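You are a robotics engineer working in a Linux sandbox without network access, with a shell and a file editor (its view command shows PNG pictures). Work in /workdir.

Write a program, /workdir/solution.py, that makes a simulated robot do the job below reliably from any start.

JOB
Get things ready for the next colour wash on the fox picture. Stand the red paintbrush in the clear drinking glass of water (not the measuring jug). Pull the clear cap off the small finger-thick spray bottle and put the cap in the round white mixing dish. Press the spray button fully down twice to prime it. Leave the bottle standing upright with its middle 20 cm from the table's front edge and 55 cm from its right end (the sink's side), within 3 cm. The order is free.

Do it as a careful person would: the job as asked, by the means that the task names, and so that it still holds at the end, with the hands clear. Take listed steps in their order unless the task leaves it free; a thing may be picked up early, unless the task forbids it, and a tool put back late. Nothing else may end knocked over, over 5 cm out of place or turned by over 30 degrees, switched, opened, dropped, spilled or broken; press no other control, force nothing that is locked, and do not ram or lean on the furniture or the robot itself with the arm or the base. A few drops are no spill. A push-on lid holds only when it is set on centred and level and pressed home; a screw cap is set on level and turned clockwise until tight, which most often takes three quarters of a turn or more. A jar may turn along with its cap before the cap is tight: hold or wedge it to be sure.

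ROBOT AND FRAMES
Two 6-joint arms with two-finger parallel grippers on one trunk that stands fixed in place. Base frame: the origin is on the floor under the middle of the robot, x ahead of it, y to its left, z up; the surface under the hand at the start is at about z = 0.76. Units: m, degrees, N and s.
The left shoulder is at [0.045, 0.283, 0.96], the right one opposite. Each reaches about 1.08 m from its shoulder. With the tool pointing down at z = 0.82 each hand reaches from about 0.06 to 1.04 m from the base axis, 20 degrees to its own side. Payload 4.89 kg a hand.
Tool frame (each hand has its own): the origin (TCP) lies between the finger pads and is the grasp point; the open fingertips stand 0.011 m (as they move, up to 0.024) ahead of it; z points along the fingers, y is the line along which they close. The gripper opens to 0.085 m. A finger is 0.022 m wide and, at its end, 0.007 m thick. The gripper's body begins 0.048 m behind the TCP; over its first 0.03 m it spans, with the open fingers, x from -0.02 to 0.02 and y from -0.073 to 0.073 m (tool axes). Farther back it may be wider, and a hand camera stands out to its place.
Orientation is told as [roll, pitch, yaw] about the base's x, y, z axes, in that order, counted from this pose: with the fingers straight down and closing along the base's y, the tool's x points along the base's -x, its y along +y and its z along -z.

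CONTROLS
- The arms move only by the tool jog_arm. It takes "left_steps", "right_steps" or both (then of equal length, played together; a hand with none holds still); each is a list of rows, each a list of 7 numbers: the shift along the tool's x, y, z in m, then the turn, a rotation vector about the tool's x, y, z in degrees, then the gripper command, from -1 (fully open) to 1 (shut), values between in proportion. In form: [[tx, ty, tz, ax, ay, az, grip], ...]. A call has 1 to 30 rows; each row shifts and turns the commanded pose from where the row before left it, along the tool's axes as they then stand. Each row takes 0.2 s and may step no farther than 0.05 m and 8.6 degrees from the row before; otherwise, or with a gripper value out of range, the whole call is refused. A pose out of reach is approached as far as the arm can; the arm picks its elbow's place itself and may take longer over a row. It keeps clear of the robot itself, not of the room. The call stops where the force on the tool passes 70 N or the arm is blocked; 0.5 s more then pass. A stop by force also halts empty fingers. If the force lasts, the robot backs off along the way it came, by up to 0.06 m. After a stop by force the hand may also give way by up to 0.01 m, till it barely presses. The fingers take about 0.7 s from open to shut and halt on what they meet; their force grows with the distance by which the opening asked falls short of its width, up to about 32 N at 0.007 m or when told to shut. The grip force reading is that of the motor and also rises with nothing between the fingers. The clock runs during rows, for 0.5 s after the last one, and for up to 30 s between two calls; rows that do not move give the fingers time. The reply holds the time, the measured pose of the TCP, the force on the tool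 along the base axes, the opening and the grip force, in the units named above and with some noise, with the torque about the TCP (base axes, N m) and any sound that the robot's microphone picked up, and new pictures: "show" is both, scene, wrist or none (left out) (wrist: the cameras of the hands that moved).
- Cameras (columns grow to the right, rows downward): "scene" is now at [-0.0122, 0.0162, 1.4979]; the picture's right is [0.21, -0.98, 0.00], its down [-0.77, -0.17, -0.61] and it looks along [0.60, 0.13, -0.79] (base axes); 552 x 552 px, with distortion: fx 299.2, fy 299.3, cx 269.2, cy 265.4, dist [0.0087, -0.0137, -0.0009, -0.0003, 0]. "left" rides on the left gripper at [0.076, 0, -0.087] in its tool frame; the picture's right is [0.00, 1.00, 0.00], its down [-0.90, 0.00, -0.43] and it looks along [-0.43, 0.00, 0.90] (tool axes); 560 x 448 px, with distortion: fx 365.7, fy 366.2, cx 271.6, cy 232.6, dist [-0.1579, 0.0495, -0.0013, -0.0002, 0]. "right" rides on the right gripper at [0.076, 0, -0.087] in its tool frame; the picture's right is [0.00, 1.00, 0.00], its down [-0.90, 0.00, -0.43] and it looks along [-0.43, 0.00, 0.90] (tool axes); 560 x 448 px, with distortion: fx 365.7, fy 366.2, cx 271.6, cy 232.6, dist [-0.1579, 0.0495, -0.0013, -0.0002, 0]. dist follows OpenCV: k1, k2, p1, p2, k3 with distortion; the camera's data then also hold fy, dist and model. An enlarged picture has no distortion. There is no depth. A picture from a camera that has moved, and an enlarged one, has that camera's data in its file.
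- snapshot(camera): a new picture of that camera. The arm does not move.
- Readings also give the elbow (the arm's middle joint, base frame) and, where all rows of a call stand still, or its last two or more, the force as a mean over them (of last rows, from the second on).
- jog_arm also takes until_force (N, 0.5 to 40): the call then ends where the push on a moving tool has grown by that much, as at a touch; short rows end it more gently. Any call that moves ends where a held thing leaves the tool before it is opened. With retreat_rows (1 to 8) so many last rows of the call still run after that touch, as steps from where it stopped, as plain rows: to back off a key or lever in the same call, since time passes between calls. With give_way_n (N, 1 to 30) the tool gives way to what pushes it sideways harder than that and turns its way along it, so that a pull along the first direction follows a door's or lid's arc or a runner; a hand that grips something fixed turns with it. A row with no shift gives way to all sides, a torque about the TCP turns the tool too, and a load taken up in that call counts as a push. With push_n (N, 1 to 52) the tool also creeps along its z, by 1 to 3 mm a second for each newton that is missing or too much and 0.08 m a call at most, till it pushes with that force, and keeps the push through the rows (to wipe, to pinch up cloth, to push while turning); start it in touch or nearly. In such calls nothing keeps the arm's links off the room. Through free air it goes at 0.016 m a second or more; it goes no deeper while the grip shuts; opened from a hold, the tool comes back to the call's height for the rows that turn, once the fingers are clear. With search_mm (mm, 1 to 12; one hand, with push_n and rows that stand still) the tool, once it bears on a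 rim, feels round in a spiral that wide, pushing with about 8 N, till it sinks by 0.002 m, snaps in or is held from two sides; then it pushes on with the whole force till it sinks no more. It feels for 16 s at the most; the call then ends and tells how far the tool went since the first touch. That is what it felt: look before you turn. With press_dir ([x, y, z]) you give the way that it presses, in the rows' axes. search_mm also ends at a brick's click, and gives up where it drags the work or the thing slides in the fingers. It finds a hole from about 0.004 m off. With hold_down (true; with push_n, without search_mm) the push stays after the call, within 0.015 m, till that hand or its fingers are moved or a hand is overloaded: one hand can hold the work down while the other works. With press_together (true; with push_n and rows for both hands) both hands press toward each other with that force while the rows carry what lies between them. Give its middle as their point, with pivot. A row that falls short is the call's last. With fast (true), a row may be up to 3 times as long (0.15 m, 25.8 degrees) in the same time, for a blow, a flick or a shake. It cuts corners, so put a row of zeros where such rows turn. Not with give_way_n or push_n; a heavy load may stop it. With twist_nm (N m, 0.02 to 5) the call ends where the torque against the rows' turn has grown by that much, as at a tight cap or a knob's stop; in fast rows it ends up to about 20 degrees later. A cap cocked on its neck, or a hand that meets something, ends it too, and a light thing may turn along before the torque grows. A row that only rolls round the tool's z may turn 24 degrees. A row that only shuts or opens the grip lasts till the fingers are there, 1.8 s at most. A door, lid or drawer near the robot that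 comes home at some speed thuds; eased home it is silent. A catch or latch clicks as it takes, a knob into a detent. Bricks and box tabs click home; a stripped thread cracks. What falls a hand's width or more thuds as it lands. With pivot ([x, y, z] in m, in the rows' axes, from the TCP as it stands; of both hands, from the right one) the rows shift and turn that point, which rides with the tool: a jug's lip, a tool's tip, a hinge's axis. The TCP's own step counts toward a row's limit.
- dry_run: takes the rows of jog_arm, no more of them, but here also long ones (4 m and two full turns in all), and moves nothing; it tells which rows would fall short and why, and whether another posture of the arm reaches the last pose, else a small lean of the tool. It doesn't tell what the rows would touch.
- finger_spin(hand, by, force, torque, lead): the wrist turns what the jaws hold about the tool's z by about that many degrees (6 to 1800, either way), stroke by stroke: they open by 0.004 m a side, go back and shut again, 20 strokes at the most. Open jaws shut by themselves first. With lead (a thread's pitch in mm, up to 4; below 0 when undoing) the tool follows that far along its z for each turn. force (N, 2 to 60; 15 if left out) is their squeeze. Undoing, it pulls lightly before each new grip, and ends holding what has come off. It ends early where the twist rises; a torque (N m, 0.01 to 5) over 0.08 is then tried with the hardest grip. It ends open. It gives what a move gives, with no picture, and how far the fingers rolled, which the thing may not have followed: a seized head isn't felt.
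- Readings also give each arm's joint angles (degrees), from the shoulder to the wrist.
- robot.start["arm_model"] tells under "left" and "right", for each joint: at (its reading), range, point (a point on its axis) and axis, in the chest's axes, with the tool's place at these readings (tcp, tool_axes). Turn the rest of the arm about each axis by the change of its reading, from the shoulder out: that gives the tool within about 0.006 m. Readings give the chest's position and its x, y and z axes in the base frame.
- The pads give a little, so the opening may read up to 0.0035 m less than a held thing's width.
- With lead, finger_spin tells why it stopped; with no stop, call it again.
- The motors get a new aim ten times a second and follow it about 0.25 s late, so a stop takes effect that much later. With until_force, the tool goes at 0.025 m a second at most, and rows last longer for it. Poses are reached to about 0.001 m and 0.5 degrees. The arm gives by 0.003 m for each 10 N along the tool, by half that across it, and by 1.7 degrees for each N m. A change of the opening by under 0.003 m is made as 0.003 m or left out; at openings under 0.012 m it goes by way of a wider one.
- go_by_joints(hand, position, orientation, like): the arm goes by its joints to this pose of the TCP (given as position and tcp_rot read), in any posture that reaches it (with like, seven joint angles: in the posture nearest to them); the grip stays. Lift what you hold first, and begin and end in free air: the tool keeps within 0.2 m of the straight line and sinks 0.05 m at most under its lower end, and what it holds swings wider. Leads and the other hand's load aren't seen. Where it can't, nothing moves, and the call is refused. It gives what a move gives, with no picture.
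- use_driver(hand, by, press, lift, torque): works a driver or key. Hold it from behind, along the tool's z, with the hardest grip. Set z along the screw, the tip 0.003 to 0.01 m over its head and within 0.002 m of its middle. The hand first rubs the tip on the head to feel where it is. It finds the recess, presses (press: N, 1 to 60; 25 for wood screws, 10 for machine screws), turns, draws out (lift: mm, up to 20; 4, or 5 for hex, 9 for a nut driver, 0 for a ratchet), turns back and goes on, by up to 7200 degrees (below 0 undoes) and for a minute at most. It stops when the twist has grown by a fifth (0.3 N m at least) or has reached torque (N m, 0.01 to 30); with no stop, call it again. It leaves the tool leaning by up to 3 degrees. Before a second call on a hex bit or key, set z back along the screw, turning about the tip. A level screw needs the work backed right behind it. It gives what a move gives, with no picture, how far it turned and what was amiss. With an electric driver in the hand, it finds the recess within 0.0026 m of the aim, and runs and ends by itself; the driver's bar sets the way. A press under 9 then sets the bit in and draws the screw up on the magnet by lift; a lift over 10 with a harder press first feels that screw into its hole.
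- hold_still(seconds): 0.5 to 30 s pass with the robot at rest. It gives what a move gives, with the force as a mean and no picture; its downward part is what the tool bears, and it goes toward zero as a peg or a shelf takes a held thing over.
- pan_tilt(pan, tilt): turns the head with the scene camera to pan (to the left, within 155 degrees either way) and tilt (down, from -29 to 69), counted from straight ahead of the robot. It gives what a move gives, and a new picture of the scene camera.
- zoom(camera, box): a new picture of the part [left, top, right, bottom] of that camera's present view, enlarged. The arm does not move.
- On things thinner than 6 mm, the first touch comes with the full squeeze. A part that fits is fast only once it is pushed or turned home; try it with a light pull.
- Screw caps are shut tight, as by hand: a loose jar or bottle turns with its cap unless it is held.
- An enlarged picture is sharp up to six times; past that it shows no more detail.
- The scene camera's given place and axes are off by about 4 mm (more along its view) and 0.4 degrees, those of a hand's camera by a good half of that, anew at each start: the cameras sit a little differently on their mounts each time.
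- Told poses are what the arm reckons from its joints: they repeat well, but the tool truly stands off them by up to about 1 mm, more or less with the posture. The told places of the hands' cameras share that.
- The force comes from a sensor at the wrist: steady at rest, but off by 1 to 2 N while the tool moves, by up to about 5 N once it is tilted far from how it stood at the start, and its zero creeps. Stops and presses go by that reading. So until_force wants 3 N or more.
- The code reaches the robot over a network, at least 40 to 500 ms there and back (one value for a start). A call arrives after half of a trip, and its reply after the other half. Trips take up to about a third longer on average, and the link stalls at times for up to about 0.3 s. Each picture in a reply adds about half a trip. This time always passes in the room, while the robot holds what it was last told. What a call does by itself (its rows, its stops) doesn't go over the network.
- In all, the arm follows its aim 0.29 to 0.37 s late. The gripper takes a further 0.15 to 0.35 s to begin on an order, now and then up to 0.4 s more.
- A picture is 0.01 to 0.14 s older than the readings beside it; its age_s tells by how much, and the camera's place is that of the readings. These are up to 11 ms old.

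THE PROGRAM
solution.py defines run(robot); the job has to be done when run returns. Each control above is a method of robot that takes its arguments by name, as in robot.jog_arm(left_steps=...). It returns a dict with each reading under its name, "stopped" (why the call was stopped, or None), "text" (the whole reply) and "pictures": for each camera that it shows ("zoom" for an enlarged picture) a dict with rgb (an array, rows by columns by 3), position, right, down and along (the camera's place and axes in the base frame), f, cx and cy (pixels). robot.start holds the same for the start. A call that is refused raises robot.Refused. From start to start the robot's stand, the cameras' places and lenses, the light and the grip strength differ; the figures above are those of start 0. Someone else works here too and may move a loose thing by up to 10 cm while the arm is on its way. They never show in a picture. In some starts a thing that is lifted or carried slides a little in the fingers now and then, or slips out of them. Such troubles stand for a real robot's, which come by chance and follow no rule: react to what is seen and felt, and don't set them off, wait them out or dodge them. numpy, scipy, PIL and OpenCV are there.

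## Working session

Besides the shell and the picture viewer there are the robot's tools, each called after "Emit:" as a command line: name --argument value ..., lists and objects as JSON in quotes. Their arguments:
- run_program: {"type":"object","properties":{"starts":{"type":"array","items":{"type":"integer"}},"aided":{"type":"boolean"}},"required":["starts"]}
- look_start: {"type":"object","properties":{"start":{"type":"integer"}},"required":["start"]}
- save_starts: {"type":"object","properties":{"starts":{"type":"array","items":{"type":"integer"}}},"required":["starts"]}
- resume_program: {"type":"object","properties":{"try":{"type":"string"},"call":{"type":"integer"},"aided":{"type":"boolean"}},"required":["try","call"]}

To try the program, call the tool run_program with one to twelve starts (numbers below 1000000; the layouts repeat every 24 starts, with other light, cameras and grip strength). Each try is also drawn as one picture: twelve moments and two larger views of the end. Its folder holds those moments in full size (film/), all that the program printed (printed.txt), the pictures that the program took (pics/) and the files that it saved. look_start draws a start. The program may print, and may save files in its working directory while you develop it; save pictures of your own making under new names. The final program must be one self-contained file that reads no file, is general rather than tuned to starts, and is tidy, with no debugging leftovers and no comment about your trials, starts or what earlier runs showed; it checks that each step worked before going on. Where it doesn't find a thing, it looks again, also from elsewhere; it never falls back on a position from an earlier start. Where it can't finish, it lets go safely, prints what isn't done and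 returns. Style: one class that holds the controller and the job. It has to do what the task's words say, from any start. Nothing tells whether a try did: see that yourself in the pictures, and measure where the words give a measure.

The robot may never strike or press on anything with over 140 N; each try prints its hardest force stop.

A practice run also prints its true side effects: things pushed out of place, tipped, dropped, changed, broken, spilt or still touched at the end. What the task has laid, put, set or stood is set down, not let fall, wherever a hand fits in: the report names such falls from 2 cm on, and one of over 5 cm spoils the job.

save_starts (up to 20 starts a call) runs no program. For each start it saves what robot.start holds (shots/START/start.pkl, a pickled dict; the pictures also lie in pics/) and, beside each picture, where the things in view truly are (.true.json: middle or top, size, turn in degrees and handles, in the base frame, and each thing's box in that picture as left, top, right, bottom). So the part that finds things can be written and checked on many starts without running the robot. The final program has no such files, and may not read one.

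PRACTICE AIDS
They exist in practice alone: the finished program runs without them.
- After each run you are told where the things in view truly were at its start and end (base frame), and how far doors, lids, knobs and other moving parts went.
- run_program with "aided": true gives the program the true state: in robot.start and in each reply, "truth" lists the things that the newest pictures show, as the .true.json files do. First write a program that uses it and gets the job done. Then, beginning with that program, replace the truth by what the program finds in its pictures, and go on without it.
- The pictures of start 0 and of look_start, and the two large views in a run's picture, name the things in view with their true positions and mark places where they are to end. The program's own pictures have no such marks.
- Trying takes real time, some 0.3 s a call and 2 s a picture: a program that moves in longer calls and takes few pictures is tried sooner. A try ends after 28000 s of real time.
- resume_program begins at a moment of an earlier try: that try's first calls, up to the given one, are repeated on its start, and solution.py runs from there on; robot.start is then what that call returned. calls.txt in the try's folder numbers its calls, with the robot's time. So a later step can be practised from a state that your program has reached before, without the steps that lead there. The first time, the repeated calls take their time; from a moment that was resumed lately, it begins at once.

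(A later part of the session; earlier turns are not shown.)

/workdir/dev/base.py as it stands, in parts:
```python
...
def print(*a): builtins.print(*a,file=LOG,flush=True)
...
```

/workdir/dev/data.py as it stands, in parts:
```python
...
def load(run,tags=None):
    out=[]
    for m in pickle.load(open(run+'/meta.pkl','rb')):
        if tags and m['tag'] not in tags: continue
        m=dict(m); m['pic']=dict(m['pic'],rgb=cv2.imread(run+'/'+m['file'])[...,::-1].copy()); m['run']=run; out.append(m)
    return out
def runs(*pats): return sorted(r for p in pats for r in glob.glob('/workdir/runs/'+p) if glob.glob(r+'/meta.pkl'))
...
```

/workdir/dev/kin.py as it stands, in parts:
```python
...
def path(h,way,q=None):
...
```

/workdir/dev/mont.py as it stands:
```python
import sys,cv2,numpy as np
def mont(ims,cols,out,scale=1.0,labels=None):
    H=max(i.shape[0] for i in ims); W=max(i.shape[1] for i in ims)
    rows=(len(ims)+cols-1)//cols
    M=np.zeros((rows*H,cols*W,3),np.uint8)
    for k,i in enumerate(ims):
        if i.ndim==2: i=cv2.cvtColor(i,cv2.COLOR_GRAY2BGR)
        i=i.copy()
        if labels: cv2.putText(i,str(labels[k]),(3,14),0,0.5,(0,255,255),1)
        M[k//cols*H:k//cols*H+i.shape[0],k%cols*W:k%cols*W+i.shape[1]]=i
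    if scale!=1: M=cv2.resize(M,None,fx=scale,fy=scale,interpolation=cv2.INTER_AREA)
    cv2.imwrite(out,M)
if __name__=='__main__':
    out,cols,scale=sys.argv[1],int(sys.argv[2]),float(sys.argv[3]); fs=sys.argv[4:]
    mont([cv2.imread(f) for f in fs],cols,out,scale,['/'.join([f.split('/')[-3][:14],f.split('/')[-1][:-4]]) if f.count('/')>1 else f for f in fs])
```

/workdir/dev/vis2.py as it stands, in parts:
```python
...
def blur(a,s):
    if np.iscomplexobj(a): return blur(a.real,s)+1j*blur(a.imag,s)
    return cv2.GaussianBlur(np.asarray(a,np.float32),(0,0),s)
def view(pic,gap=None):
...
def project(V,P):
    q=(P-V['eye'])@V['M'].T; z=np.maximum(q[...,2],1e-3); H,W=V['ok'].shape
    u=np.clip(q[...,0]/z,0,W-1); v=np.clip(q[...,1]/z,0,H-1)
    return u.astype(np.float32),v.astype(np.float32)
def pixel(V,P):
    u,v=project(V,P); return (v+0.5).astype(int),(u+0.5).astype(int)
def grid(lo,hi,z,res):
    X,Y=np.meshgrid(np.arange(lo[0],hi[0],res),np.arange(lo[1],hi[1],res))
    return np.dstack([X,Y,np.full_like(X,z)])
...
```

```bash
cd /workdir; cat dev/data.py; cat dev/exp3.py; cat dev/exp2.py; cat dev/collect1.py
```

```text
import pickle,glob,cv2,numpy as np,sys
sys.path.insert(0,'/workdir/dev')
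from mont import mont
def load(run,tags=None):
    out=[]
    for m in pickle.load(open(run+'/meta.pkl','rb')):
        if tags and m['tag'] not in tags: continue
        m=dict(m); m['pic']=dict(m['pic'],rgb=cv2.imread(run+'/'+m['file'])[...,::-1].copy()); m['run']=run; out.append(m)
    return out
def runs(*pats): return sorted(r for p in pats for r in glob.glob('/workdir/runs/'+p) if glob.glob(r+'/meta.pkl'))
def proj(p,P):
    d=np.array(P)-p['position']; z=d@p['along']; x=d@p['right']/z; y=d@p['down']/z
    if 'dist' in p:
        r2=x*x+y*y; k=1+p['dist'][0]*r2+p['dist'][1]*r2*r2; x,y=x*k,y*k
    return p['cx']+p['f']*x,p['cy']+p['f']*y
def crop(m,P,half,size=160):
    p=m['pic']; u,v=proj(p,P); h=half*p['f']/((np.array(P)-p['position'])@p['along'])
    s=size/2/h
    return cv2.warpAffine(p['rgb'][...,::-1],np.array([[s,0,size/2-s*u],[0,s,size/2-s*v]]),(size,size),flags=cv2.INTER_CUBIC)

def run(robot):
    c=Ctl(robot); T=c.T; tr=c.tr
    dy=c.truth['table front']['top'][1]-0.15
    R=rpy(0,0,90)
    def park():
        c.move('right',[0.45,-0.55,1.15],R)
    def two(tag,P,z=1.0,back=0.05):
        for dx in (-0.06,0.06):
            c.move('right',[P[0]+dx-back,P[1]+0.02,z],R); p=c.snap('right',tag)
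    c.move('left',[0.5,0.45,1.15],rpy()); park()
    sc=c.keep('scene','scene',c.note(robot.pan_tilt(pan=0,tilt=50))['pictures']['scene'])
    half=552*sc['f']/1200/2
    c.zoom('scene',sc,[0.78,-0.1,0.8],half,'tile'); c.zoom('scene',sc,[0.7,-0.35,0.77],half,'reftile')
    B=T('small spray bottle'); goal=np.array([0.42,dy])
    two('two',B); B=T('small spray bottle')
    c.jaw('right',0.05)
    c.move('right',[B[0],B[1],0.90],R); B=T('small spray bottle')
    c.move('right',[B[0],B[1],0.82],R,step=0.02)
    c.jaw('right',0.017)
    c.move('right',[B[0],B[1],0.84],R,step=0.01)
    r=c.move('right',[*goal,0.84],R,step=0.02,tag='carry')
    if r['stopped']: say(r['stopped'])
    c.move('right',[*goal,0.81],R,step=0.003,until_force=3)
    c.jaw('right',0.085)
    c.move('right',[*goal,0.90],R); two('twogoal',goal,back=0); goal=T('small spray bottle')[:2]
    L=rpy(0,-45,-90)
    c.jaw('left',0.06); c.jaw('right',0.05)
    H=np.array([*goal,0.789])-0.008*L[:,2]
    c.move('left',H-0.08*L[:,2],L)
    c.move('left',H,L,step=0.02)
    c.jaw('left',0.0)
    c.move('right',[*goal,0.90],R)
    p=c.snap('right','gripped'); goal=T('small spray bottle')[:2]
    c.move('right',[*goal,0.852],R,step=0.02)
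    c.jaw('right',0.017)
    c.move('right',[*goal,0.888],R,step=0.002,tag='pull')
    c.jaw('left',0.06)
    c.move('left',H-0.1*L[:,2],L,step=0.02)
    S=np.array([0.40,dy-0.24]); R0=R
    def state(tag):
        t=c.truth['spray bottle cap']; say(tag,t['centre'],t['tilt'],t['yaw'],c.r['right_width'],end=' | ')
    def inhand(tag):
        z=c.cmd['right'][0][2]
        for k,(dx,dz) in enumerate([(0.045,0.02),(0,0.02),(0,0.05),(0.06,0.05)]):
            c.move('right',[S[0],S[1]+dx,z+dz],R0,step=0.02)
            c.box('right',[272-90,215,272+90,395],tag)
        state(tag)
        c.move('right',[*S,z+0.008],R0,step=0.02)
        c.move('right',[*S,z-0.004],R0,step=0.002,until_force=3)
    def release():
        c.jaw('right',0.04); p,Q=c.cmd['right']; c.move('right',p+[0,0,0.04],Q,step=0.02)
    def pick():
        c.move('right',[*S,0.82],R0); c.move('right',[*S,0.787],R0,step=0.01); c.jaw('right',0.017)
    def quarter(h1,h2,sign=1):
        A,Bq=rpy(0,-45*sign,90),rpy(0,45*sign,90)
        P=np.array([*S,0.76+h1])-0.024*A[:,2]
        c.move('right',P+[0,0,0.04],A); c.move('right',P,A,step=0.01); c.jaw('right',0.017)
        c.move('right',P+[0,0,0.02],A,step=0.01)
        Q=np.array([*S,0.76+h2])-0.024*Bq[:,2]
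        c.move('right',Q+[0,0,0.02],Bq); c.move('right',Q-[0,0,0.004],Bq,step=0.002,until_force=3,tag='setdown')
        say('dz %.4f'%(c.pose('right')[0][2]-Q[2]),end=' ')
        release()
    c.move('left',[0.5,0.45,1.15],rpy())
    if c.move('right',[*S,0.888],R0,step=0.02)['stopped']: return
    c.move('right',[*S,0.7875],R0,step=0.01)
    inhand('up'); release()
    quarter(0.0125,0.0095); pick(); inhand('near'); release()
    quarter(0.0095,0.0125); pick(); inhand('down'); release()
    quarter(0.0125,0.0095); pick(); inhand('far'); release()
    quarter(0.0095,0.0125); pick(); inhand('up')
    c.move('right',[*S,0.815],R0,step=0.01); c.move('right',[*S,0.815],R)
    D=T('mixing dish')[:2]
    c.move('right',[D[0],D[1]+0.02,0.815],R,step=0.02); c.snap('right','heldcap')
    c.move('right',[*D,0.815],R,step=0.02); c.snap('right','heldcap')
    c.move('right',[*D,0.78],R,step=0.002,until_force=3)
    c.jaw('right',0.05)
    c.move('right',[*D,0.9],R); park(); c.zoom('scene',sc,[0.7,-0.35,0.77],half,'endtile'); state('end')

def run(robot):
    c=Ctl(robot); T=c.T; tr=c.tr
    rng=np.random.default_rng(int(abs(robot.start['left_position'][0])*1e5))
    dy=c.truth['table front']['top'][1]-0.15
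    R=rpy(0,0,90)
    def park():
        c.move('right',[0.45,-0.55,1.15],R)
    c.move('left',[0.5,0.45,1.15],rpy()); park()
    sc=c.keep('scene','scene',c.note(robot.pan_tilt(pan=0,tilt=50))['pictures']['scene'])
    half=552*sc['f']/1200/2
    def tiles(tag):
        park()
        for x,y in [(0.7,-0.35),(0.45,-0.3),(0.45,0.0)]: c.zoom('scene',sc,[x,y,0.77],half,tag)
    def survey(tag):
        for x,y in [(0.45,-0.15),(0.55,-0.3),(0.68,-0.42)]:
            c.move('right',[x,y+dy,1.02],R); c.snap('right',tag)
    c.zoom('scene',sc,[0.78,-0.1,0.8],half,'tile')
    B=T('small spray bottle'); goal=np.array([0.42,dy])
    c.jaw('right',0.06)
    c.move('right',[B[0],B[1],1.0],R); p=c.snap('right','bottle'); B=T('small spray bottle')
    c.move('right',[B[0],B[1],0.90],R); p=c.snap('right','bottle'); c.zoom('right',p,[B[0],B[1],0.81],110,'bottlez'); B=T('small spray bottle')
    c.move('right',[B[0],B[1],0.815],R,step=0.02)
    c.jaw('right',0.017); c.snap('right','bodygrip'); say('body',c.r['right_width'],c.r['right_grip_force'],T('small spray bottle')-B)
    c.move('right',[B[0],B[1],0.835],R,step=0.01)
    r=c.move('right',[*goal,0.835],R,step=0.02,tag='carry')
    if r['stopped']: say(r['stopped'])
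    c.move('right',[*goal,0.81],R,step=0.003,until_force=3)
    c.jaw('right',0.05)
    c.move('right',[*goal,0.90],R); p=c.snap('right','bottle'); c.zoom('right',p,[*goal,0.81],110,'bottlez'); goal=T('small spray bottle')[:2]
    L=rpy(0,-45,-90)
    c.jaw('left',0.06)
    H=np.array([*goal,0.789])-0.008*L[:,2]
    c.move('left',H-0.08*L[:,2],L)
    c.move('left',H,L,step=0.02)
    c.jaw('left',0.0); say('hold',c.r['left_width'],c.r['left_force'])
    c.move('right',[*goal,1.02],R)
    tiles('reftile'); survey('refhand')
    c.move('right',[*goal,1.02],R); c.move('right',[*goal,0.90],R)
    p=c.snap('right','gripped'); c.zoom('right',p,[*goal,0.81],110,'grippedz'); goal=T('small spray bottle')[:2]
    c.move('right',[*goal,0.852],R,step=0.02)
    c.jaw('right',0.017); say('cap',c.r['right_width'])
    c.move('right',[*goal,0.888],R,step=0.002,tag='pull')
    D=T('mixing dish')[:2]
    f=rng.uniform(0.2,0.85); d=(D-goal)/np.linalg.norm(D-goal)
    c.move('right',[*(goal+0.05*d),0.888],R,step=0.02)
    M=goal+f*(D-goal)+rng.normal(0,0.02,2)
    Rd=rpy(0,rng.uniform(-25,25),90+rng.uniform(-60,30))
    c.move('right',[*M,0.835],Rd,step=0.02)
    c.grip['right']=0.3
    c.move('right',[*(M+0.06*d),0.835],Rd,step=0.015)
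    c.jaw('right',0.05)
    c.move('right',[*M,1.02],R)
    tiles('nowtile'); survey('nowhand')
    C=T('spray bottle cap'); say('cap at',C,c.truth['spray bottle cap']['tilt'],c.truth['spray bottle cap']['yaw'],'from',M)
    c.jaw('right',0.06)
    for dx,dyy,z in [(0.04,0,0.9),(-0.04,0,0.9),(0,0,0.85)]:
        c.move('right',[C[0]+dx,C[1]+dyy,z],R); p=c.snap('right','cap'); c.zoom('right',p,C,110,'capz'); C=T('spray bottle cap')
    c.move('right',[C[0]+0.003,C[1]-0.003,0.80],R,step=0.02)
    c.move('right',[C[0]+0.003,C[1]-0.003,C[2]+0.016],R,step=0.003,until_force=4)
    for w in (0.032,0.027,0.023,0.0195,0.0165):
        r=c.jaw('right',w); say(w,r['right_width'],r['right_grip_force'],end=' | ')
        if r['right_grip_force']>8 and r['right_width']>w+0.001: break
    p=c.pose('right')[0]
    c.move('right',p+[0,0,0.04],R,step=0.01); c.snap('right','heldcap'); say(); say('held',T('spray bottle cap')-c.pose('right')[0],c.truth['spray bottle cap']['tilt'],c.truth['spray bottle cap']['yaw'])
    c.move('right',[*D,p[2]+0.04],R,step=0.02)
    c.move('right',[*D,0.78],R,step=0.002,until_force=3)
    c.jaw('right',0.05)
    c.move('right',[*D,0.9],R)
    survey('endhand'); tiles('endtile')
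    c.jaw('left',0.06)
    c.move('left',H-0.1*L[:,2],L,step=0.02)
import numpy as np, cv2, pickle, builtins
LOG=open('log.txt','w')
def print(*a): builtins.print(*a,file=LOG,flush=True)
say=builtins.print
from scipy.spatial.transform import Rotation as Rot
DOWN = np.diag([-1.0, 1.0, -1.0])
def rpy(r=0,p=0,y=0): return Rot.from_euler('xyz',[r,p,y],degrees=True).as_matrix()@DOWN
class Ctl:
    def __init__(s, robot):
        s.robot=robot; s.r=robot.start; s.grip={'left':-1.0,'right':-1.0}; s.truth={}
        s.meta=[]; s.note(robot.start); s.cmd={h:s.pose(h) for h in s.grip}; s.last={}
    def note(s,r):
        s.r={**s.r,**r}
        for t in (r.get('truth') or []): s.truth[t['name']]=t
        if r.get('heard'): print('   HEARD',r['heard'])
        return r
    def pose(s,h): return np.array(s.r[h+'_position']), rpy(*s.r[h+'_tcp_rot'])
    def rows(s,h,p,R,step=0.04,ang=7.5):
        p0,R0=s.cmd[h]; p=np.array(p,float)
        rv=Rot.from_matrix(R0.T@R).as_rotvec()
        n=max(1,int(np.ceil(max(np.linalg.norm(p-p0)/step,np.degrees(np.linalg.norm(rv))/ang))))
        out=[]
        for i in range(n):
            Ri=R0@Rot.from_rotvec(rv*i/n).as_matrix()
            out.append([*map(float,Ri.T@(p-p0)/n),*map(float,np.degrees(rv)/n),s.grip[h]])
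        return out
    def move(s,h,p,R=None,step=0.04,ang=7.5,tag='',**kw):
        if R is None: R=s.cmd[h][1]
        rows=s.rows(h,p,R,step,ang)
        for i in range(0,len(rows),30):
            r=s.note(s.robot.jog_arm(**{h+'_steps':rows[i:i+30]},**kw))
            if r['stopped']: break
        q,Q=s.pose(h)
        s.cmd[h]=(q,Q) if r['stopped'] else (np.array(p,float),R)
        print(h[0],tag,'t',r['t'],'at',np.round(q,4),'err',np.round((q-p)*1000,1),'F',r[h+'_force'],'w',r[h+'_width'],r[h+'_grip_force'],(r['stopped'] or '')[:90])
        return r
    def jaw(s,h,w):
        s.grip[h]=float(np.clip(1-2*w/0.085,-1,1))
        r=s.note(s.robot.jog_arm(**{h+'_steps':[[0,0,0,0,0,0,s.grip[h]]]}))
        print(h[0],'jaw',w,'t',r['t'],'w',r[h+'_width'],r[h+'_grip_force'],'F',r[h+'_force'],r['stopped'])
        return r
    def keep(s,tag,c,p):
        name='d%03d_%s.png'%(len(s.meta),tag); cv2.imwrite(name,p['rgb'][...,::-1])
        s.meta.append(dict(tag=tag,cam=c,file=name,pic={k:v for k,v in p.items() if k!='rgb'},truth=dict(s.truth),fresh=[t['name'] for t in s.r.get('truth') or []],poses={h:s.pose(h) for h in s.grip},width={h:s.r[h+'_width'] for h in s.grip}))
        pickle.dump(s.meta,open('meta.pkl','wb')); return p
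    def snap(s,c,tag='x'): return s.keep(tag,c,s.note(s.robot.snapshot(camera=c))['pictures'][c])
    def box(s,c,b,tag): return s.keep(tag,c,s.note(s.robot.zoom(camera=c,box=[int(v) for v in b]))['pictures']['zoom'])
    def zoom(s,c,pic,P,half,tag='z'):
        d=np.array(P)-pic['position']; z=d@pic['along']
        u=pic['cx']+pic['f']*(d@pic['right'])/z; v=pic['cy']+pic['f']*(d@pic['down'])/z
        H,W=pic['rgb'].shape[:2]
        u=np.clip(u,half,W-half); v=np.clip(v,half,H-half)
        r=s.note(s.robot.zoom(camera=c,box=[int(u-half),int(v-half),int(u+half),int(v+half)]))
        return s.keep(tag,c,r['pictures']['zoom'])
    def T(s,n): return np.array(s.truth[n]['centre'])
    def tr(s,*ns):
        for n in ns:
            if n in s.truth: print('   TRUE',*[v for k,v in s.truth[n].items() if k in('name','centre','tilt','yaw','now')])
def run(robot):
    c=Ctl(robot); T=c.T; tr=c.tr
    names=['small spray bottle','water glass','red paintbrush','mixing dish']
    known={}
    def watch(where):
        for n in names:
            if n in c.truth:
                if n in known and np.linalg.norm(T(n)-known[n])>0.006: say('MOVED',n,known[n],T(n),where,c.r['t'])
                known[n]=T(n)
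    def snap(h,tag):
        p=c.snap(h,tag); watch(tag); return p
    watch('start')
    dy=c.truth['table front']['top'][1]-0.15
    R=rpy(0,0,90)
    c.move('left',[0.5,0.45,1.15],rpy())
    for k,(x,y,pitch) in enumerate([(0.42,-0.58,15),(0.48,-0.52,15)]):
        c.move('right',[x,y,1.10],rpy(0,pitch,90)); snap('right','survey')
    p=c.keep('scene','scene',c.note(robot.pan_tilt(pan=0,tilt=50))['pictures']['scene'])
    half=552*p['f']/1200/2
    for x,y in [(0.78,-0.45),(0.78,-0.12),(0.78,0.2),(0.45,-0.3),(0.45,0.0),(0.45,0.3)]:
        c.zoom('scene',p,[x,y,0.79],half,'tile'); watch('tile')
    for x,y in [(0.72,-0.45),(0.72,-0.25),(0.68,-0.07),(0.45,-0.2)]:
        c.move('right',[x,y,1.08],R); snap('right','survey')
    B=T('small spray bottle'); G=T('water glass')
    goal=np.array([0.42,dy])
    c.jaw('right',0.06)
    c.move('right',[B[0]-0.08,B[1],0.95],rpy()); snap('right','bottle'); B=T('small spray bottle')
    c.move('right',[B[0],B[1],0.93],R); snap('right','bottle'); B=T('small spray bottle')
    c.move('right',[B[0],B[1],0.885],R,step=0.02); snap('right','bottle'); B=T('small spray bottle')
    c.move('right',[B[0],B[1],0.85],R,step=0.02)
    c.jaw('right',0.017)
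    c.move('right',[B[0],B[1],0.868],R,step=0.01)
    r=c.move('right',[*goal,0.868],R,step=0.02,tag='carry')
    names.remove('small spray bottle')
    snap('right','heldbottle'); tr('small spray bottle')
    off=T('small spray bottle')-c.pose('right')[0]
    if np.linalg.norm(off-[0,0,-0.052])>0.003: say('BOTTLE',off.round(3),c.truth['small spray bottle']['tilt'],r['stopped'],r['t'])
    if c.r['right_width']>0.018:
        c.move('right',[*goal,0.845],R,step=0.003,until_force=3)
        c.jaw('right',0.05)
        c.move('right',[*goal,0.885],R); snap('right','bottle'); goal=T('small spray bottle')[:2]
        L=rpy(0,-45,-90)
        c.jaw('left',0.06)
        H=np.array([*goal,0.797])
        c.move('left',H-0.08*L[:,2],L)
        c.move('left',H,L,step=0.02)
        c.jaw('left',0.0)
        snap('right','gripped'); goal=T('small spray bottle')[:2]
        c.move('right',[*goal,0.85],R,step=0.02)
        c.jaw('right',0.017)
        c.move('right',[*goal,0.885],R,step=0.002,tag='pull')
        snap('right','pulled')
        D=T('mixing dish')[:2] if 'mixing dish' in c.truth else np.array([0.75,dy-0.32])
        r=c.move('right',[*D,0.84],R,step=0.02,tag='cap')
        snap('right','heldcap'); D=T('mixing dish')[:2] if 'mixing dish' in c.truth else D
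        off=T('spray bottle cap')-c.pose('right')[0]
        if np.linalg.norm(off-[0,0,-0.013])>0.003: say('CAP',off.round(3),c.truth['spray bottle cap']['tilt'],r['stopped'],r['t'])
        if c.r['right_width']>0.018:
            c.move('right',[*D,0.80],R,step=0.02)
            c.move('right',[*D,0.78],R,step=0.002,until_force=3)
            c.jaw('right',0.05)
            c.move('right',[*D,0.84],R,step=0.02)
            p=snap('right','capindish'); c.zoom('right',p,[*D,0.777],100,'capindishz')
        c.move('right',[*goal,0.92],R)
        snap('right','uncapped')
        c.jaw('right',0.0)
        c.move('right',[*goal,0.878],R,step=0.02)
        for n in range(2):
            c.move('right',[*goal,0.849],R,step=0.002,tag='press')
            if n: snap('right','pressed'); say('button',c.truth['spray button']['now'],c.r['right_force'][2])
            c.move('right',[*goal,0.878],R,step=0.005)
        c.move('right',[*goal,0.95],R)
        c.jaw('left',0.06)
        c.move('left',H-0.1*L[:,2],L,step=0.02)
    else:
        c.move('right',[*c.pose('right')[0][:2],0.95],R); snap('right','dropped'); tr('small spray bottle')
    c.move('right',[0.5,-0.4,1.1],R)
    G=T('water glass')
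    c.move('left',[0.5,0.15+dy,1.0],rpy(0,0,30)); snap('left','brush')
    c.move('left',[G[0]-0.08,G[1],1.02],rpy(0,0,0)); snap('left','glass')
    P=T('red paintbrush'); az=c.truth['red paintbrush']['yaw']+90
    c.jaw('left',0.035)
    for z in (0.12,0.04,None):
        P=T('red paintbrush'); az=c.truth['red paintbrush']['yaw']+90
        b=np.array([np.cos(np.radians(az)),np.sin(np.radians(az)),0])
        L=rpy(0,0,az); tcp=P-0.04*b; tcp[2]=0.7845
        if z: c.move('left',tcp+[0,0,z],L); snap('left','brush')
    names.remove('red paintbrush')
    c.jaw('left',0.02)
    c.move('left',tcp,L,step=0.01,until_force=5)
    c.jaw('left',0.0)
    p0,L0=c.pose('left'); tip=L0.T@(P+0.092*b-p0); mid=L0.T@(P-p0)
    def held(tag,r):
        snap('left',tag); p,Q=c.pose('left'); off=Q.T@(T('red paintbrush')-p)-mid
        if np.linalg.norm(off)>0.003: say('BRUSH',tag,off.round(3),T('red paintbrush'),c.truth['red paintbrush']['tilt'],r['stopped'],r['t'])
        return c.r['left_width']>0.003
    c.move('left',tcp+[0,0,0.05],L,step=0.01)
    r=c.move('left',[0.56,G[1]+0.05,0.96],rpy(0,72,105),tag='carry')
    if not held('heldbrush',r): return
    Lg=rpy(0,72,105); G=T('water glass')
    over=np.array([G[0],G[1]+0.008,0.90])-Lg@tip
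    c.move('left',[0.6,over[1],over[2]],Lg)
    r=c.move('left',over,Lg,tag='carry')
    if not held('heldbrush',r): return
    c.zoom('scene',c.meta[2]['pic']|{'rgb':np.zeros((552,552))},T('water glass')+[0,0,0.08],half,'overglass'); watch('over'); G=T('water glass')
    over=np.array([G[0],G[1]+0.008,0.90])-Lg@tip
    c.move('left',over,Lg)
    c.move('left',over-[0,0,0.10],Lg,step=0.02)
    c.move('left',over-[0,0,0.127],Lg,step=0.003,until_force=3)
    c.jaw('left',0.03)
    c.move('left',c.cmd['left'][0]-0.08*Lg[:,2]+[0,0,0.03],Lg,step=0.02)
    snap('left','inglass')
    c.zoom('scene',c.meta[2]['pic']|{'rgb':np.zeros((552,552))},T('water glass')+[0,0,0.08],half,'inglassz')
    for pan in (-70,70): c.keep('room','scene',c.note(robot.pan_tilt(pan=pan,tilt=25))['pictures']['scene'])
```

```bash
cd /workdir; cat tmp/t2.py; cat tmp/t8.py; cat tmp/t9.py; cat dev/mont.py
```

```text
import sys; sys.path.insert(0,'dev')
from data import *; from vis2 import *
from collections import defaultdict
N={'bottle':'small spray bottle','glass':'water glass','dish':'mixing dish'}
name=sys.argv[1]; span=float(sys.argv[2])
for spec in sys.argv[3:]:
  pat,idx=spec.split(':'); idx=[int(i) for i in idx.split('+')]; v=[]; false=[]
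  for r in runs(pat+'*'):
    ms=load(r); ms=[ms[i] for i in idx]
    Vs=[view(m['pic'],None if m['cam']=='scene' else m['width'][m['cam']]) for m in ms]
    T=np.array((ms[-1]['truth'].get(N[name]) or load(r)[12]['truth'][N[name]])['centre'])
    c=detect(Vs,name,np.maximum(T[:2]-span,(0.25,-0.65)),np.minimum(T[:2]+span,(1.0,0.4)))
    good=[o for o in c if np.hypot(*(o[1]-T)[:2])<0.02]; bad=[o for o in c if np.hypot(*(o[1]-T)[:2])>=0.02]
    v.append((good[0][0],*((good[0][1]-T)[:2]*1000),*good[0][2]) if good else (0,0,0,*np.zeros(len(c[0][2]))))
    if bad: false.append((bad[0][0],r[-2:],bad[0][1][:2].round(2),bad[0][2].round(2)))
  v=np.array(v); print(spec,ms[0]['tag'],len(v),'min %.2f med %.2f'%(v[:,0].min(),np.median(v[:,0])),'err',v[:,1:3].mean(0).round(1),'max',abs(v[:,1:3]).max(0).round(1),'parts',np.median(v[:,3:],0).round(2),'min',v[:,3:].min(0).round(2))
  f=max(false,key=lambda f:f[0]); print('      false %.2f'%f[0],*f[1:])
import sys; sys.path.insert(0,'dev')
from data import *; from vis2 import *
CAP=dict(rings=[(0.0092,-0.0125,180,0),(0.0092,0.0125,180,0)],sides=[(0.0093,-0.0115,0.0115)])
def setf(V,l,s,eps,sm):
    l=blur(l,s); g=(cv2.Sobel(l,-1,1,0)+1j*cv2.Sobel(l,-1,0,1))*s/8*V['ok']; e=abs(g)**2
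    V['edges']=None,blur(g*g/(e+eps**2),s*sm)
def fit(Vs,C,span):
    res=[]
    for az in [None,*range(0,180,10)]:
        axis=UP if az is None else np.array([np.cos(np.radians(az)),np.sin(np.radians(az)),0])
        G=grid(C-span,C+span,C[2]-0.011+(0.0125 if az is None else 0.0095),0.001).reshape(-1,3)
        s=np.mean([match(V,CAP,G,axis)[0] for V in Vs],0); S=s.mean(0)
        k=S.argmax(); res.append((S[k],az,((G[k]-C)[:2]*1000).round(),s[:,k].round(2)))
    return sorted(res,key=lambda o:-o[0]),res[0]
L=lambda V:np.log(V['rgb'].mean(2)+15)
ims=[]
for tag in ('nowtile','endtile'):
  for r in runs('012_*'):
    A=load(r,('reftile',)); B=load(r,(tag,)); t=load(r,(tag.replace('tile','hand'),))[-1]['truth']['spray bottle cap']; C=np.array(t['centre'])
    a,b=view(A[0]['pic']),view(B[0]['pic'])
    d=L(b)-L(a); out=[]
    u,v=project(b,C); ims.append(cv2.resize(cv2.getRectSubPix((128+400*(d-np.median(d))).clip(0,255).astype(np.uint8),(80,80),(float(u),float(v))),None,fx=3,fy=3,interpolation=cv2.INTER_CUBIC))
    for s,eps,sm in [(0.8,0.01,1),(0.8,0.02,1),(1.2,0.015,0.7)]:
        setf(b,d,s,eps,sm); res,up=fit([b],C,0.025); out.append('%.2f %s %s (up %.2f)'%(*res[0][:3],up[0]))
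    print(r[-2:],t['tilt'],t['yaw']%180,' | '.join(out))
mont(ims,6,'tmp/m.png',1)
for r in runs('011_*'):
    for m in load(r,('capindishz',)):
        t=m['truth']['spray bottle cap']; C=np.array(t['centre']); V=view(m['pic'],0.05)
        setf(V,L(V),0.0004*V['f']/0.16,0.002,1); res,up=fit([V],C,0.008); _,null=fit([V],C+[0.024,-0.01,0],0.008)
        print(r[-2:],t['tilt'],'%.2f %s %s'%res[0][:3],'up %.2f'%up[0],up[3],'null %.2f'%null[0])
import sys; sys.path.insert(0,'dev')
from data import *; from vis2 import *
def grain(V,G):
    g=cv2.remap(blur(V['rgb'].mean(2),1.0),*project(V,G),cv2.INTER_LINEAR)
    return blur(g,1)-blur(g,5)
def clarity(V,W,centre,axis,side):
    other=np.cross(axis,side); a=np.linspace(-0.0045,0.0045,15)
    out=[]
    mid=V['eye']+(centre-V['eye'])*(TABLE-V['eye'][2])/(centre[2]-V['eye'][2])
    res=0.0004; G=grid(mid-0.05,mid+0.05,TABLE,res)
    A,B=grain(V,G),grain(W,G)
    d=G-V['eye']; masks=[]
    for s in (1,-1):
        c=centre+s*0.0125*axis; P=V['eye']+d*(((c-V['eye'])@axis)/(d@axis))[...,None]
        masks.append(np.linalg.norm(P-c,axis=-1)<0.0055)
    vis=cv2.erode(W["ok"][pixel(W,G)].astype(np.uint8),np.ones((9,9)))>0; cov=vis[masks[0]].mean(); masks=[m&vis for m in masks]; both=masks[0]|masks[1]
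    sh=[np.roll(B,(i,j),(0,1)) for i in range(-4,5) for j in range(-4,5)]
    B=max(sh,key=lambda b:(b*A)[both].sum()/np.linalg.norm(b[both]))
    return [(A*B)[m].sum()/(B*B)[m].sum() for m in masks]+[cov]
for r in runs('015_*'):
    ms=load(r,('up','near','down','far')); line=r[-2:]
    for i in range(0,20,4):
        line+=' |'+ms[i]['tag']
        for a,b in ((2,0),(1,0)):
            m=ms[i+a]; p,R=m['poses']['right']; V=view(m['pic']); W=view(ms[i+b]['pic'])
            lying=m['tag'] in('near','far'); centre=p+R[:,2]*(0.0175 if lying else 0.0145)
            c=clarity(V,W,centre,R[:,0] if lying else R[:,2],R[:,1])
            line+=' %.2f/%.2f'%tuple(c[:2])+('' if c[2]>0.99 else '(%.1f)'%c[2])
    print(line)
import sys,cv2,numpy as np
def mont(ims,cols,out,scale=1.0,labels=None):
    H=max(i.shape[0] for i in ims); W=max(i.shape[1] for i in ims)
    rows=(len(ims)+cols-1)//cols
    M=np.zeros((rows*H,cols*W,3),np.uint8)
    for k,i in enumerate(ims):
        if i.ndim==2: i=cv2.cvtColor(i,cv2.COLOR_GRAY2BGR)
        i=i.copy()
        if labels: cv2.putText(i,str(labels[k]),(3,14),0,0.5,(0,255,255),1)
        M[k//cols*H:k//cols*H+i.shape[0],k%cols*W:k%cols*W+i.shape[1]]=i
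    if scale!=1: M=cv2.resize(M,None,fx=scale,fy=scale,interpolation=cv2.INTER_AREA)
    cv2.imwrite(out,M)
if __name__=='__main__':
    out,cols,scale=sys.argv[1],int(sys.argv[2]),float(sys.argv[3]); fs=sys.argv[4:]
    mont([cv2.imread(f) for f in fs],cols,out,scale,['/'.join([f.split('/')[-3][:14],f.split('/')[-1][:-4]]) if f.count('/')>1 else f for f in fs])
```

View /workdir/start0/pics/000_scene.png

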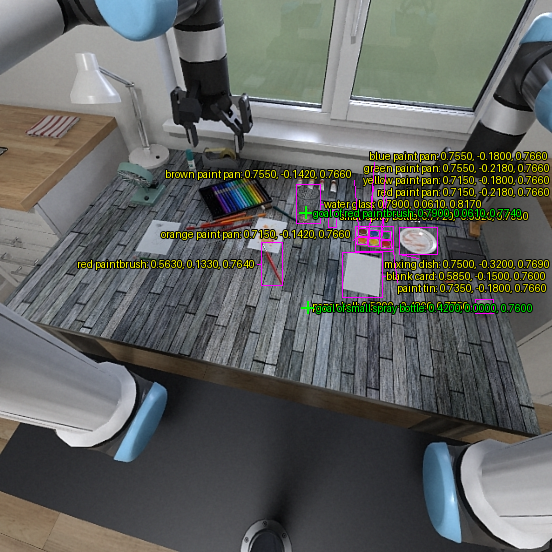

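```bash
cd /workdir; python3 - <<'E'
import sys; sys.path.insert(0,'dev')
from data import *
r=runs('011_*')[0]
ms=load(r)
for i,m in enumerate(ms): print(i,m['tag'],m['cam'],m['pic']['rgb'].shape,round(m['pic']['f']),np.round(m['pic']['position'],2),end=' ; ')
print()
for k,t in ms[-1]['truth'].items(): print(k,{a:b for a,b in t.items() if a in('centre','top','size','yaw','tilt')})
mont([m['pic']['rgb'][...,::-1] for m in ms[:9]],3,'tmp/m.png',0.7)
E
```

```text
0 survey right (448, 560, 3) 366 [ 0.42 -0.63  1.2 ] ; 1 survey right (448, 560, 3) 366 [ 0.48 -0.57  1.2 ] ; 2 scene scene (552, 552, 3) 252 [-0.01  0.    1.5 ] ; 3 tile scene (552, 552, 3) 1200 [-0.01  0.    1.5 ] ; 4 tile scene (552, 552, 3) 1200 [-0.01  0.    1.5 ] ; 5 tile scene (552, 552, 3) 1201 [-0.01  0.    1.5 ] ; 6 tile scene (552, 552, 3) 1199 [-0.01  0.    1.5 ] ; 7 tile scene (552, 552, 3) 1200 [-0.01  0.    1.5 ] ; 8 tile scene (552, 552, 3) 1190 [-0.01  0.    1.5 ] ; 9 survey right (448, 560, 3) 366 [ 0.72 -0.52  1.17] ; 10 survey right (448, 560, 3) 366 [ 0.72 -0.32  1.17] ; 11 survey right (448, 560, 3) 366 [ 0.68 -0.14  1.17] ; 12 survey right (448, 560, 3) 366 [ 0.45 -0.28  1.17] ; 13 bottle right (448, 560, 3) 366 [ 0.62 -0.08  1.04] ; 14 bottle right (448, 560, 3) 366 [ 0.77 -0.16  1.02] ; 15 bottle right (448, 560, 3) 366 [ 0.77 -0.16  0.97] ; 16 heldbottle right (448, 560, 3) 366 [ 0.42 -0.12  0.96] ; 17 bottle right (448, 560, 3) 366 [ 0.42 -0.13  0.97] ; 18 gripped right (448, 560, 3) 366 [ 0.42 -0.13  0.97] ; 19 pulled right (448, 560, 3) 366 [ 0.42 -0.13  0.97] ; 20 heldcap right (448, 560, 3) 366 [ 0.75 -0.45  0.93] ; 21 capindish right (448, 560, 3) 366 [ 0.75 -0.45  0.93] ; 22 capindishz right (445, 560, 3) 796 [ 0.75 -0.45  0.93] ; 23 uncapped right (448, 560, 3) 366 [ 0.42 -0.13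  1.01] ; 24 pressed right (448, 560, 3) 366 [ 0.42 -0.13  0.95] ; 25 brush left (448, 560, 3) 366 [0.43 0.06 1.09] ; 26 glass left (448, 560, 3) 366 [0.63 0.01 1.11] ; 27 brush left (448, 560, 3) 366 [0.46 0.02 0.99] ; 28 brush left (448, 560, 3) 366 [0.47 0.02 0.91] ; 29 heldbrush left (448, 560, 3) 366 [0.54 0.12 1.06] ; 30 heldbrush left (448, 560, 3) 366 [0.78 0.06 1.13] ; 31 overglass scene (552, 552, 3) 1201 [-0.01  0.    1.5 ] ; 32 inglass left (448, 560, 3) 366 [0.76 0.13 1.06] ; 33 inglassz scene (552, 552, 3) 1201 [-0.01  0.    1.5 ] ; 34 room scene (552, 552, 3) 252 [-0.05 -0.09  1.54] ; 35 room scene (552, 552, 3) 252 [-0.05  0.09  1.54] ; 
red paintbrush {'centre': [0.796, -0.008, 0.852], 'size': [0.009, 0.009, 0.184], 'yaw': 13.0, 'tilt': 29}
water glass {'centre': [0.79, 0.011, 0.817], 'size': [0.079, 0.077, 0.114], 'yaw': -90.0, 'tilt': 0}
small spray bottle {'centre': [0.419, -0.049, 0.798], 'size': [0.02, 0.02, 0.076], 'yaw': -90.0, 'tilt': 0}
spray button {'centre': [0.419, -0.049, 0.841]}
table front {'top': [0.345, 0.1, 0.76], 'size': [1.1, 0.24], 'yaw': -90.0}
clear ruler {'centre': [0.612, 0.305, 0.761], 'size': [0.16, 0.021, 0.002], 'yaw': -60.0, 'tilt': 0}
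dark red pen cap {'centre': [0.635, 0.312, 0.764], 'size': [0.008, 0.008, 0.029], 'yaw': -146.0, 'tilt': 90}
dark red felt pen {'centre': [0.674, 0.254, 0.764], 'size': [0.008, 0.008, 0.157], 'yaw': -146.0, 'tilt': 90}
blank card {'centre': [0.585, -0.2, 0.76], 'size': [0.105, 0.148, 0.0], 'yaw': -93.0, 'tilt': 0}
scarlet felt pen {'centre': [0.674, 0.322, 0.764], 'size': [0.008, 0.008, 0.157], 'yaw': -157.0, 'tilt': 90}
salmon pen cap {'centre': [0.677, 0.343, 0.764], 'size': [0.008, 0.008, 0.029], 'yaw': -145.0, 'tilt': 90}
pencil {'centre': [0.49, 0.43, 0.764], 'size': [0.172, 0.008, 0.008], 'yaw': -87.0, 'tilt': 0}
scarlet pen cap {'centre': [0.646, 0.387, 0.764], 'size': [0.008, 0.008, 0.029], 'yaw': -157.0, 'tilt': 90}
painted fox card {'centre': [0.68, 0.12, 0.76], 'size': [0.105, 0.148, 0.0], 'yaw': -92.0, 'tilt': 0}
salmon felt pen {'centre': [0.716, 0.285, 0.764], 'size': [0.008, 0.008, 0.157], 'yaw': -145.0, 'tilt': 90}
orange felt pen {'centre': [0.732, 0.224, 0.764], 'size': [0.008, 0.008, 0.157], 'yaw': 28.0, 'tilt': 90}
pencil sketch card {'centre': [0.59, 0.478, 0.76], 'size': [0.105, 0.148, 0.0], 'yaw': -86.0, 'tilt': 0}
fan rotor {'centre': [0.748, 0.605, 0.875]}
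spray bottle cap {'centre': [0.75, -0.37, 0.777], 'size': [0.019, 0.019, 0.025], 'yaw': -90.0, 'tilt': 0}
paper ball {'centre': [0.53, -0.53, 0.775], 'size': [0.044, 0.042, 0.03], 'yaw': -70.0, 'tilt': 0}
sponge {'centre': [0.7, -0.785, 0.926]}
ink pad {'centre': [0.73, -0.52, 0.768], 'size': [0.11, 0.144, 0.016], 'yaw': -90.0, 'tilt': 0}
mixing dish {'centre': [0.75, -0.37, 0.769], 'size': [0.12, 0.12, 0.017], 'yaw': -90.0, 'tilt': 0}
rubber stamp {'centre': [0.85, -0.565, 0.799], 'size': [0.062, 0.032, 0.078], 'yaw': -10.0, 'tilt': 0}
blue paintbrush {'centre': [0.855, -0.432, 0.763], 'size': [0.006, 0.006, 0.184], 'yaw': 3.0, 'tilt': 91}
black paintbrush {'centre': [0.882, -0.412, 0.765], 'size': [0.012, 0.012, 0.184], 'yaw': 1.0, 'tilt': 92}
measuring jug {'centre': [0.97, -0.47, 0.832], 'size': [0.173, 0.12, 0.145], 'yaw': -120.0, 'tilt': 0}
red paint pan {'centre': [0.715, -0.268, 0.766], 'size': [0.031, 0.031, 0.009], 'yaw': -10.0, 'tilt': 0}
green paint pan {'centre': [0.755, -0.268, 0.766], 'size': [0.031, 0.031, 0.009], 'yaw': 110.0, 'tilt': 0}
yellow paint pan {'centre': [0.715, -0.23, 0.766], 'size': [0.031, 0.031, 0.009], 'yaw': -50.0, 'tilt': 0}
blue paint pan {'centre': [0.755, -0.23, 0.766], 'size': [0.031, 0.031, 0.009], 'yaw': 70.0, 'tilt': 0}
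paint tin {'centre': [0.735, -0.23, 0.766], 'size': [0.118, 0.082, 0.012], 'yaw': -90.0, 'tilt': 0}
orange paint pan {'centre': [0.715, -0.192, 0.766], 'size': [0.031, 0.031, 0.009], 'yaw': -90.0, 'tilt': 0}
brown paint pan {'centre': [0.755, -0.192, 0.766], 'size': [0.031, 0.031, 0.009], 'yaw': 30.0, 'tilt': 0}
pen pot {'centre': [0.97, -0.26, 0.809], 'size': [0.08, 0.08, 0.098], 'yaw': -90.0, 'tilt': 0}
fineliner {'centre': [0.787, 0.078, 0.765], 'size': [0.01, 0.01, 0.112], 'yaw': 150.0, 'tilt': 90}
fineliner cap {'centre': [0.813, 0.12, 0.765], 'size': [0.012, 0.01, 0.023], 'yaw': 150.0, 'tilt': 90}
brown paint tube {'centre': [0.989, -0.074, 0.766], 'size': [0.023, 0.015, 0.071], 'yaw': 95.0, 'tilt': 88}
orange pen cap {'centre': [0.765, 0.162, 0.764], 'size': [0.008, 0.008, 0.029], 'yaw': 28.0, 'tilt': 90}
eraser {'centre': [0.811, 0.156, 0.765], 'size': [0.036, 0.021, 0.011], 'yaw': -52.0, 'tilt': 0}
red paint tube {'centre': [0.985, -0.028, 0.766], 'size': [0.023, 0.015, 0.071], 'yaw': 92.0, 'tilt': 88}
orange paint tube {'centre': [0.985, 0.059, 0.766], 'size': [0.023, 0.015, 0.071], 'yaw': 86.0, 'tilt': 88}
black felt pen {'centre': [0.906, 0.205, 0.766], 'size': [0.008, 0.008, 0.157], 'yaw': 128.0, 'tilt': 90}
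red tube cap {'centre': [1.019, -0.026, 0.768], 'size': [0.011, 0.011, 0.01], 'yaw': 92.0, 'tilt': 88}
yellow paint tube {'centre': [0.989, 0.013, 0.766], 'size': [0.023, 0.015, 0.071], 'yaw': 89.0, 'tilt': 88}
brown felt pen {'centre': [0.9, 0.213, 0.766], 'size': [0.008, 0.008, 0.157], 'yaw': 128.0, 'tilt': 90}
ochre felt pen {'centre': [0.893, 0.222, 0.766], 'size': [0.008, 0.008, 0.157], 'yaw': 128.0, 'tilt': 90}
yellow felt pen {'centre': [0.886, 0.23, 0.766], 'size': [0.008, 0.008, 0.157], 'yaw': 128.0, 'tilt': 90}
lime felt pen {'centre': [0.88, 0.239, 0.766], 'size': [0.008, 0.008, 0.157], 'yaw': 128.0, 'tilt': 90}
pine green felt pen {'centre': [0.873, 0.247, 0.766], 'size': [0.008, 0.008, 0.157], 'yaw': 128.0, 'tilt': 90}
```

View /workdir/tmp/m.png

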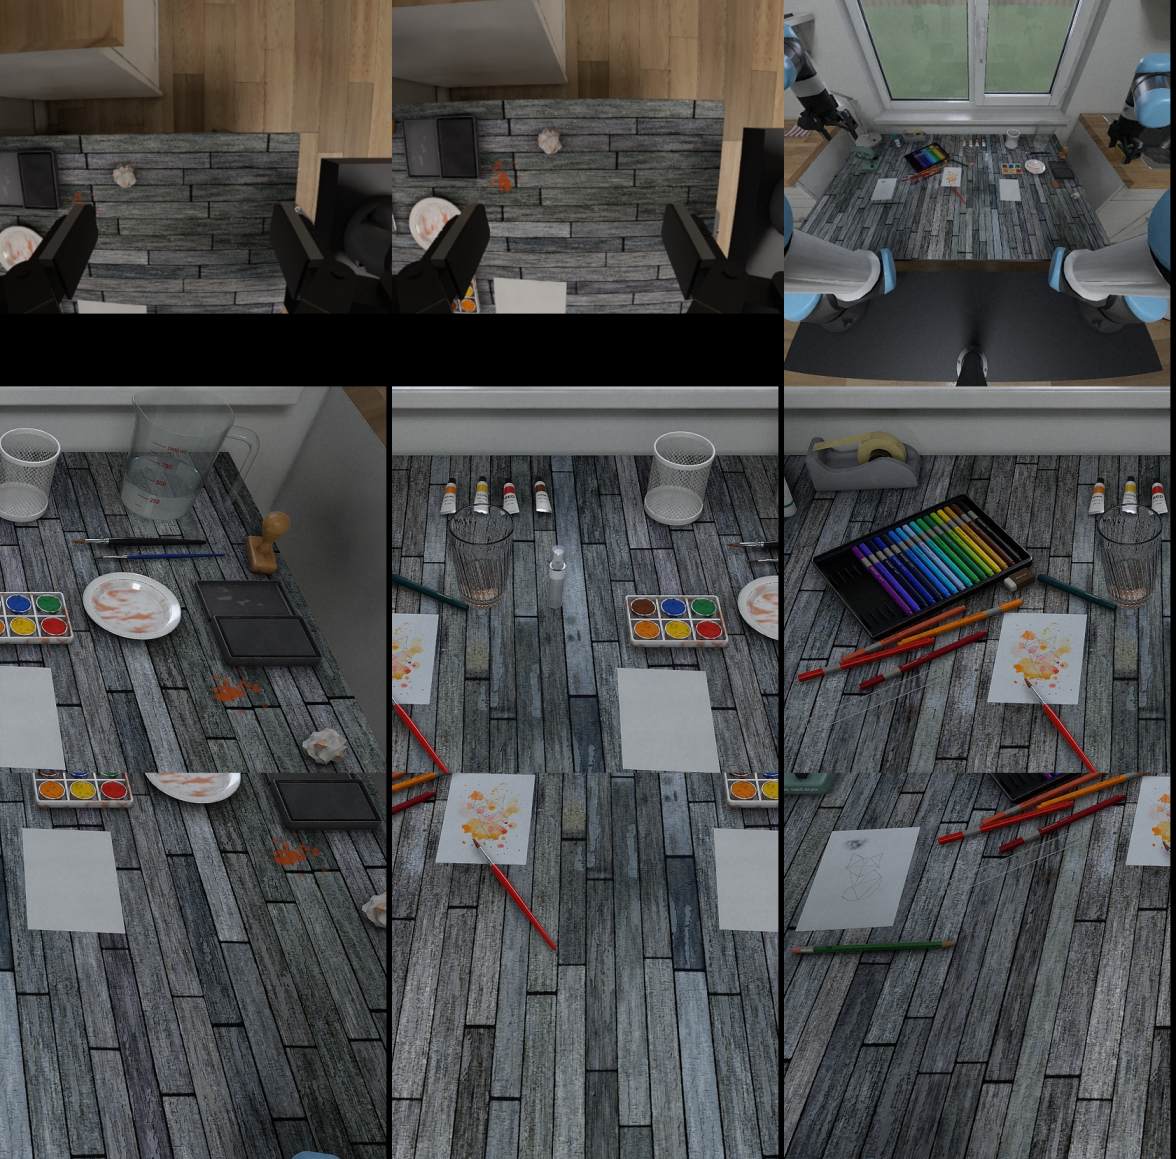

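```bash
cd /workdir; cat > tmp/t10.py <<'E'
import sys; sys.path.insert(0,'dev')
from data import *; from vis2 import *
def sample(V,img,P): return cv2.remap(img,*project(V,P),cv2.INTER_LINEAR)
def flatness(A,B,G):
    a,b=(sample(V,blur(np.log(V['rgb'].mean(2)+15),0.8),G) for V in (A,B))
    a,b=(blur(g,0.8)-blur(g,2.5) for g in (a,b))
    a,b=(g/np.sqrt(blur(g*g,2)+1e-5) for g in (a,b))
    seen=A['ok'][pixel(A,G)]&B['ok'][pixel(B,G)]
    return blur(a*b,2.5)/np.sqrt(blur(a*a,2.5)*blur(b*b,2.5)+1e-3),seen
def corner(A,B):
    res=0.002; best=None
    for turn in np.radians(np.arange(-10,10.1,0.5)):
        Q=np.array([[np.cos(turn),-np.sin(turn),0],[np.sin(turn),np.cos(turn),0],[0,0,1]])
        G=grid((-0.3,-0.35),(0.3,0.3),0,res)@Q.T+[0.40,-0.55,TABLE]
        flat,seen=flatness(A,B,G)
        S=((flat-0.5)*seen)[::-1,::-1].cumsum(0).cumsum(1)[::-1,::-1]
        i,j=np.unravel_index(S.argmax(),S.shape)
        if best is None or S[i,j]>best[0]: best=S[i,j],G[i,j],Q,flat*seen,np.degrees(turn),flat[i:,j:][seen[i:,j:]].mean(),flat[:i][seen[:i]].mean(),flat[:,:j][seen[:,:j]].mean()
    return best
ims=[]
for r in runs('010_*','011_*'):
    ms=load(r); A,B=(view(m['pic'],m['width']['right']) for m in ms[:2])
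    dy=ms[-1]['truth']['table front']['top'][1]-0.15
    s,P,Q,flat,turn,*q=corner(A,B); g=P+Q@[0.2,0.55,0]
    print(r[-2:],round(s),P.round(3),turn,'goal err',((g[:2]-[0.42,dy])*1000).round(),np.round(q,2))
    ims.append((flat.clip(0,1)*255).astype(np.uint8))
mont(ims,5,'tmp/m.png',0.8)
E
time python3 tmp/t10.py
```

```text
t6 8916 [ 0.212 -0.547  0.76 ] -2.0 goal err [11. -5.] [0.91 0.02 0.05]
10 11777 [ 0.214 -0.604  0.76 ] -0.5 goal err [-2. -6.] [0.92 0.06 0.1 ]
11 13857 [ 0.219 -0.651  0.76 ] -1.5000000000000002 goal err [14. -7.] [ 0.91 -0.    0.1 ]
12 11468 [ 0.216 -0.604  0.76 ] -0.5 goal err [ 0. -6.] [0.91 0.06 0.06]
13 13532 [ 0.219 -0.656  0.76 ] -0.5 goal err [ 4. -8.] [0.9  0.07 0.06]
14 11628 [ 0.22 -0.61  0.76] 0.0 goal err [  0. -10.] [0.91 0.05 0.09]
15 13401 [ 0.218 -0.653  0.76 ] -1.0 goal err [ 8. -6.] [ 0.9  -0.01  0.08]
16 11303 [ 0.224 -0.604  0.76 ] -0.5 goal err [ 8. -6.] [0.91 0.04 0.07]
17 14349 [ 0.214 -0.655  0.76 ] -1.0 goal err [ 4. -8.] [0.92 0.01 0.07]
18 11929 [ 0.22  -0.614  0.76 ] 0.0 goal err [  0. -14.] [0.91 0.03 0.08]
19 14054 [ 0.217 -0.651  0.76 ] -1.5000000000000002 goal err [12. -7.] [ 0.91 -0.02  0.1 ]
20 10020 [ 0.218 -0.606  0.76 ] -0.5 goal err [ 2. -8.] [0.86 0.02 0.05]
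21 11625 [ 0.215 -0.61   0.76 ] -0.5 goal err [  0. -12.] [0.9  0.05 0.06]
real	0m15.658s
user	0m15.798s
sys	0m0.124s
```

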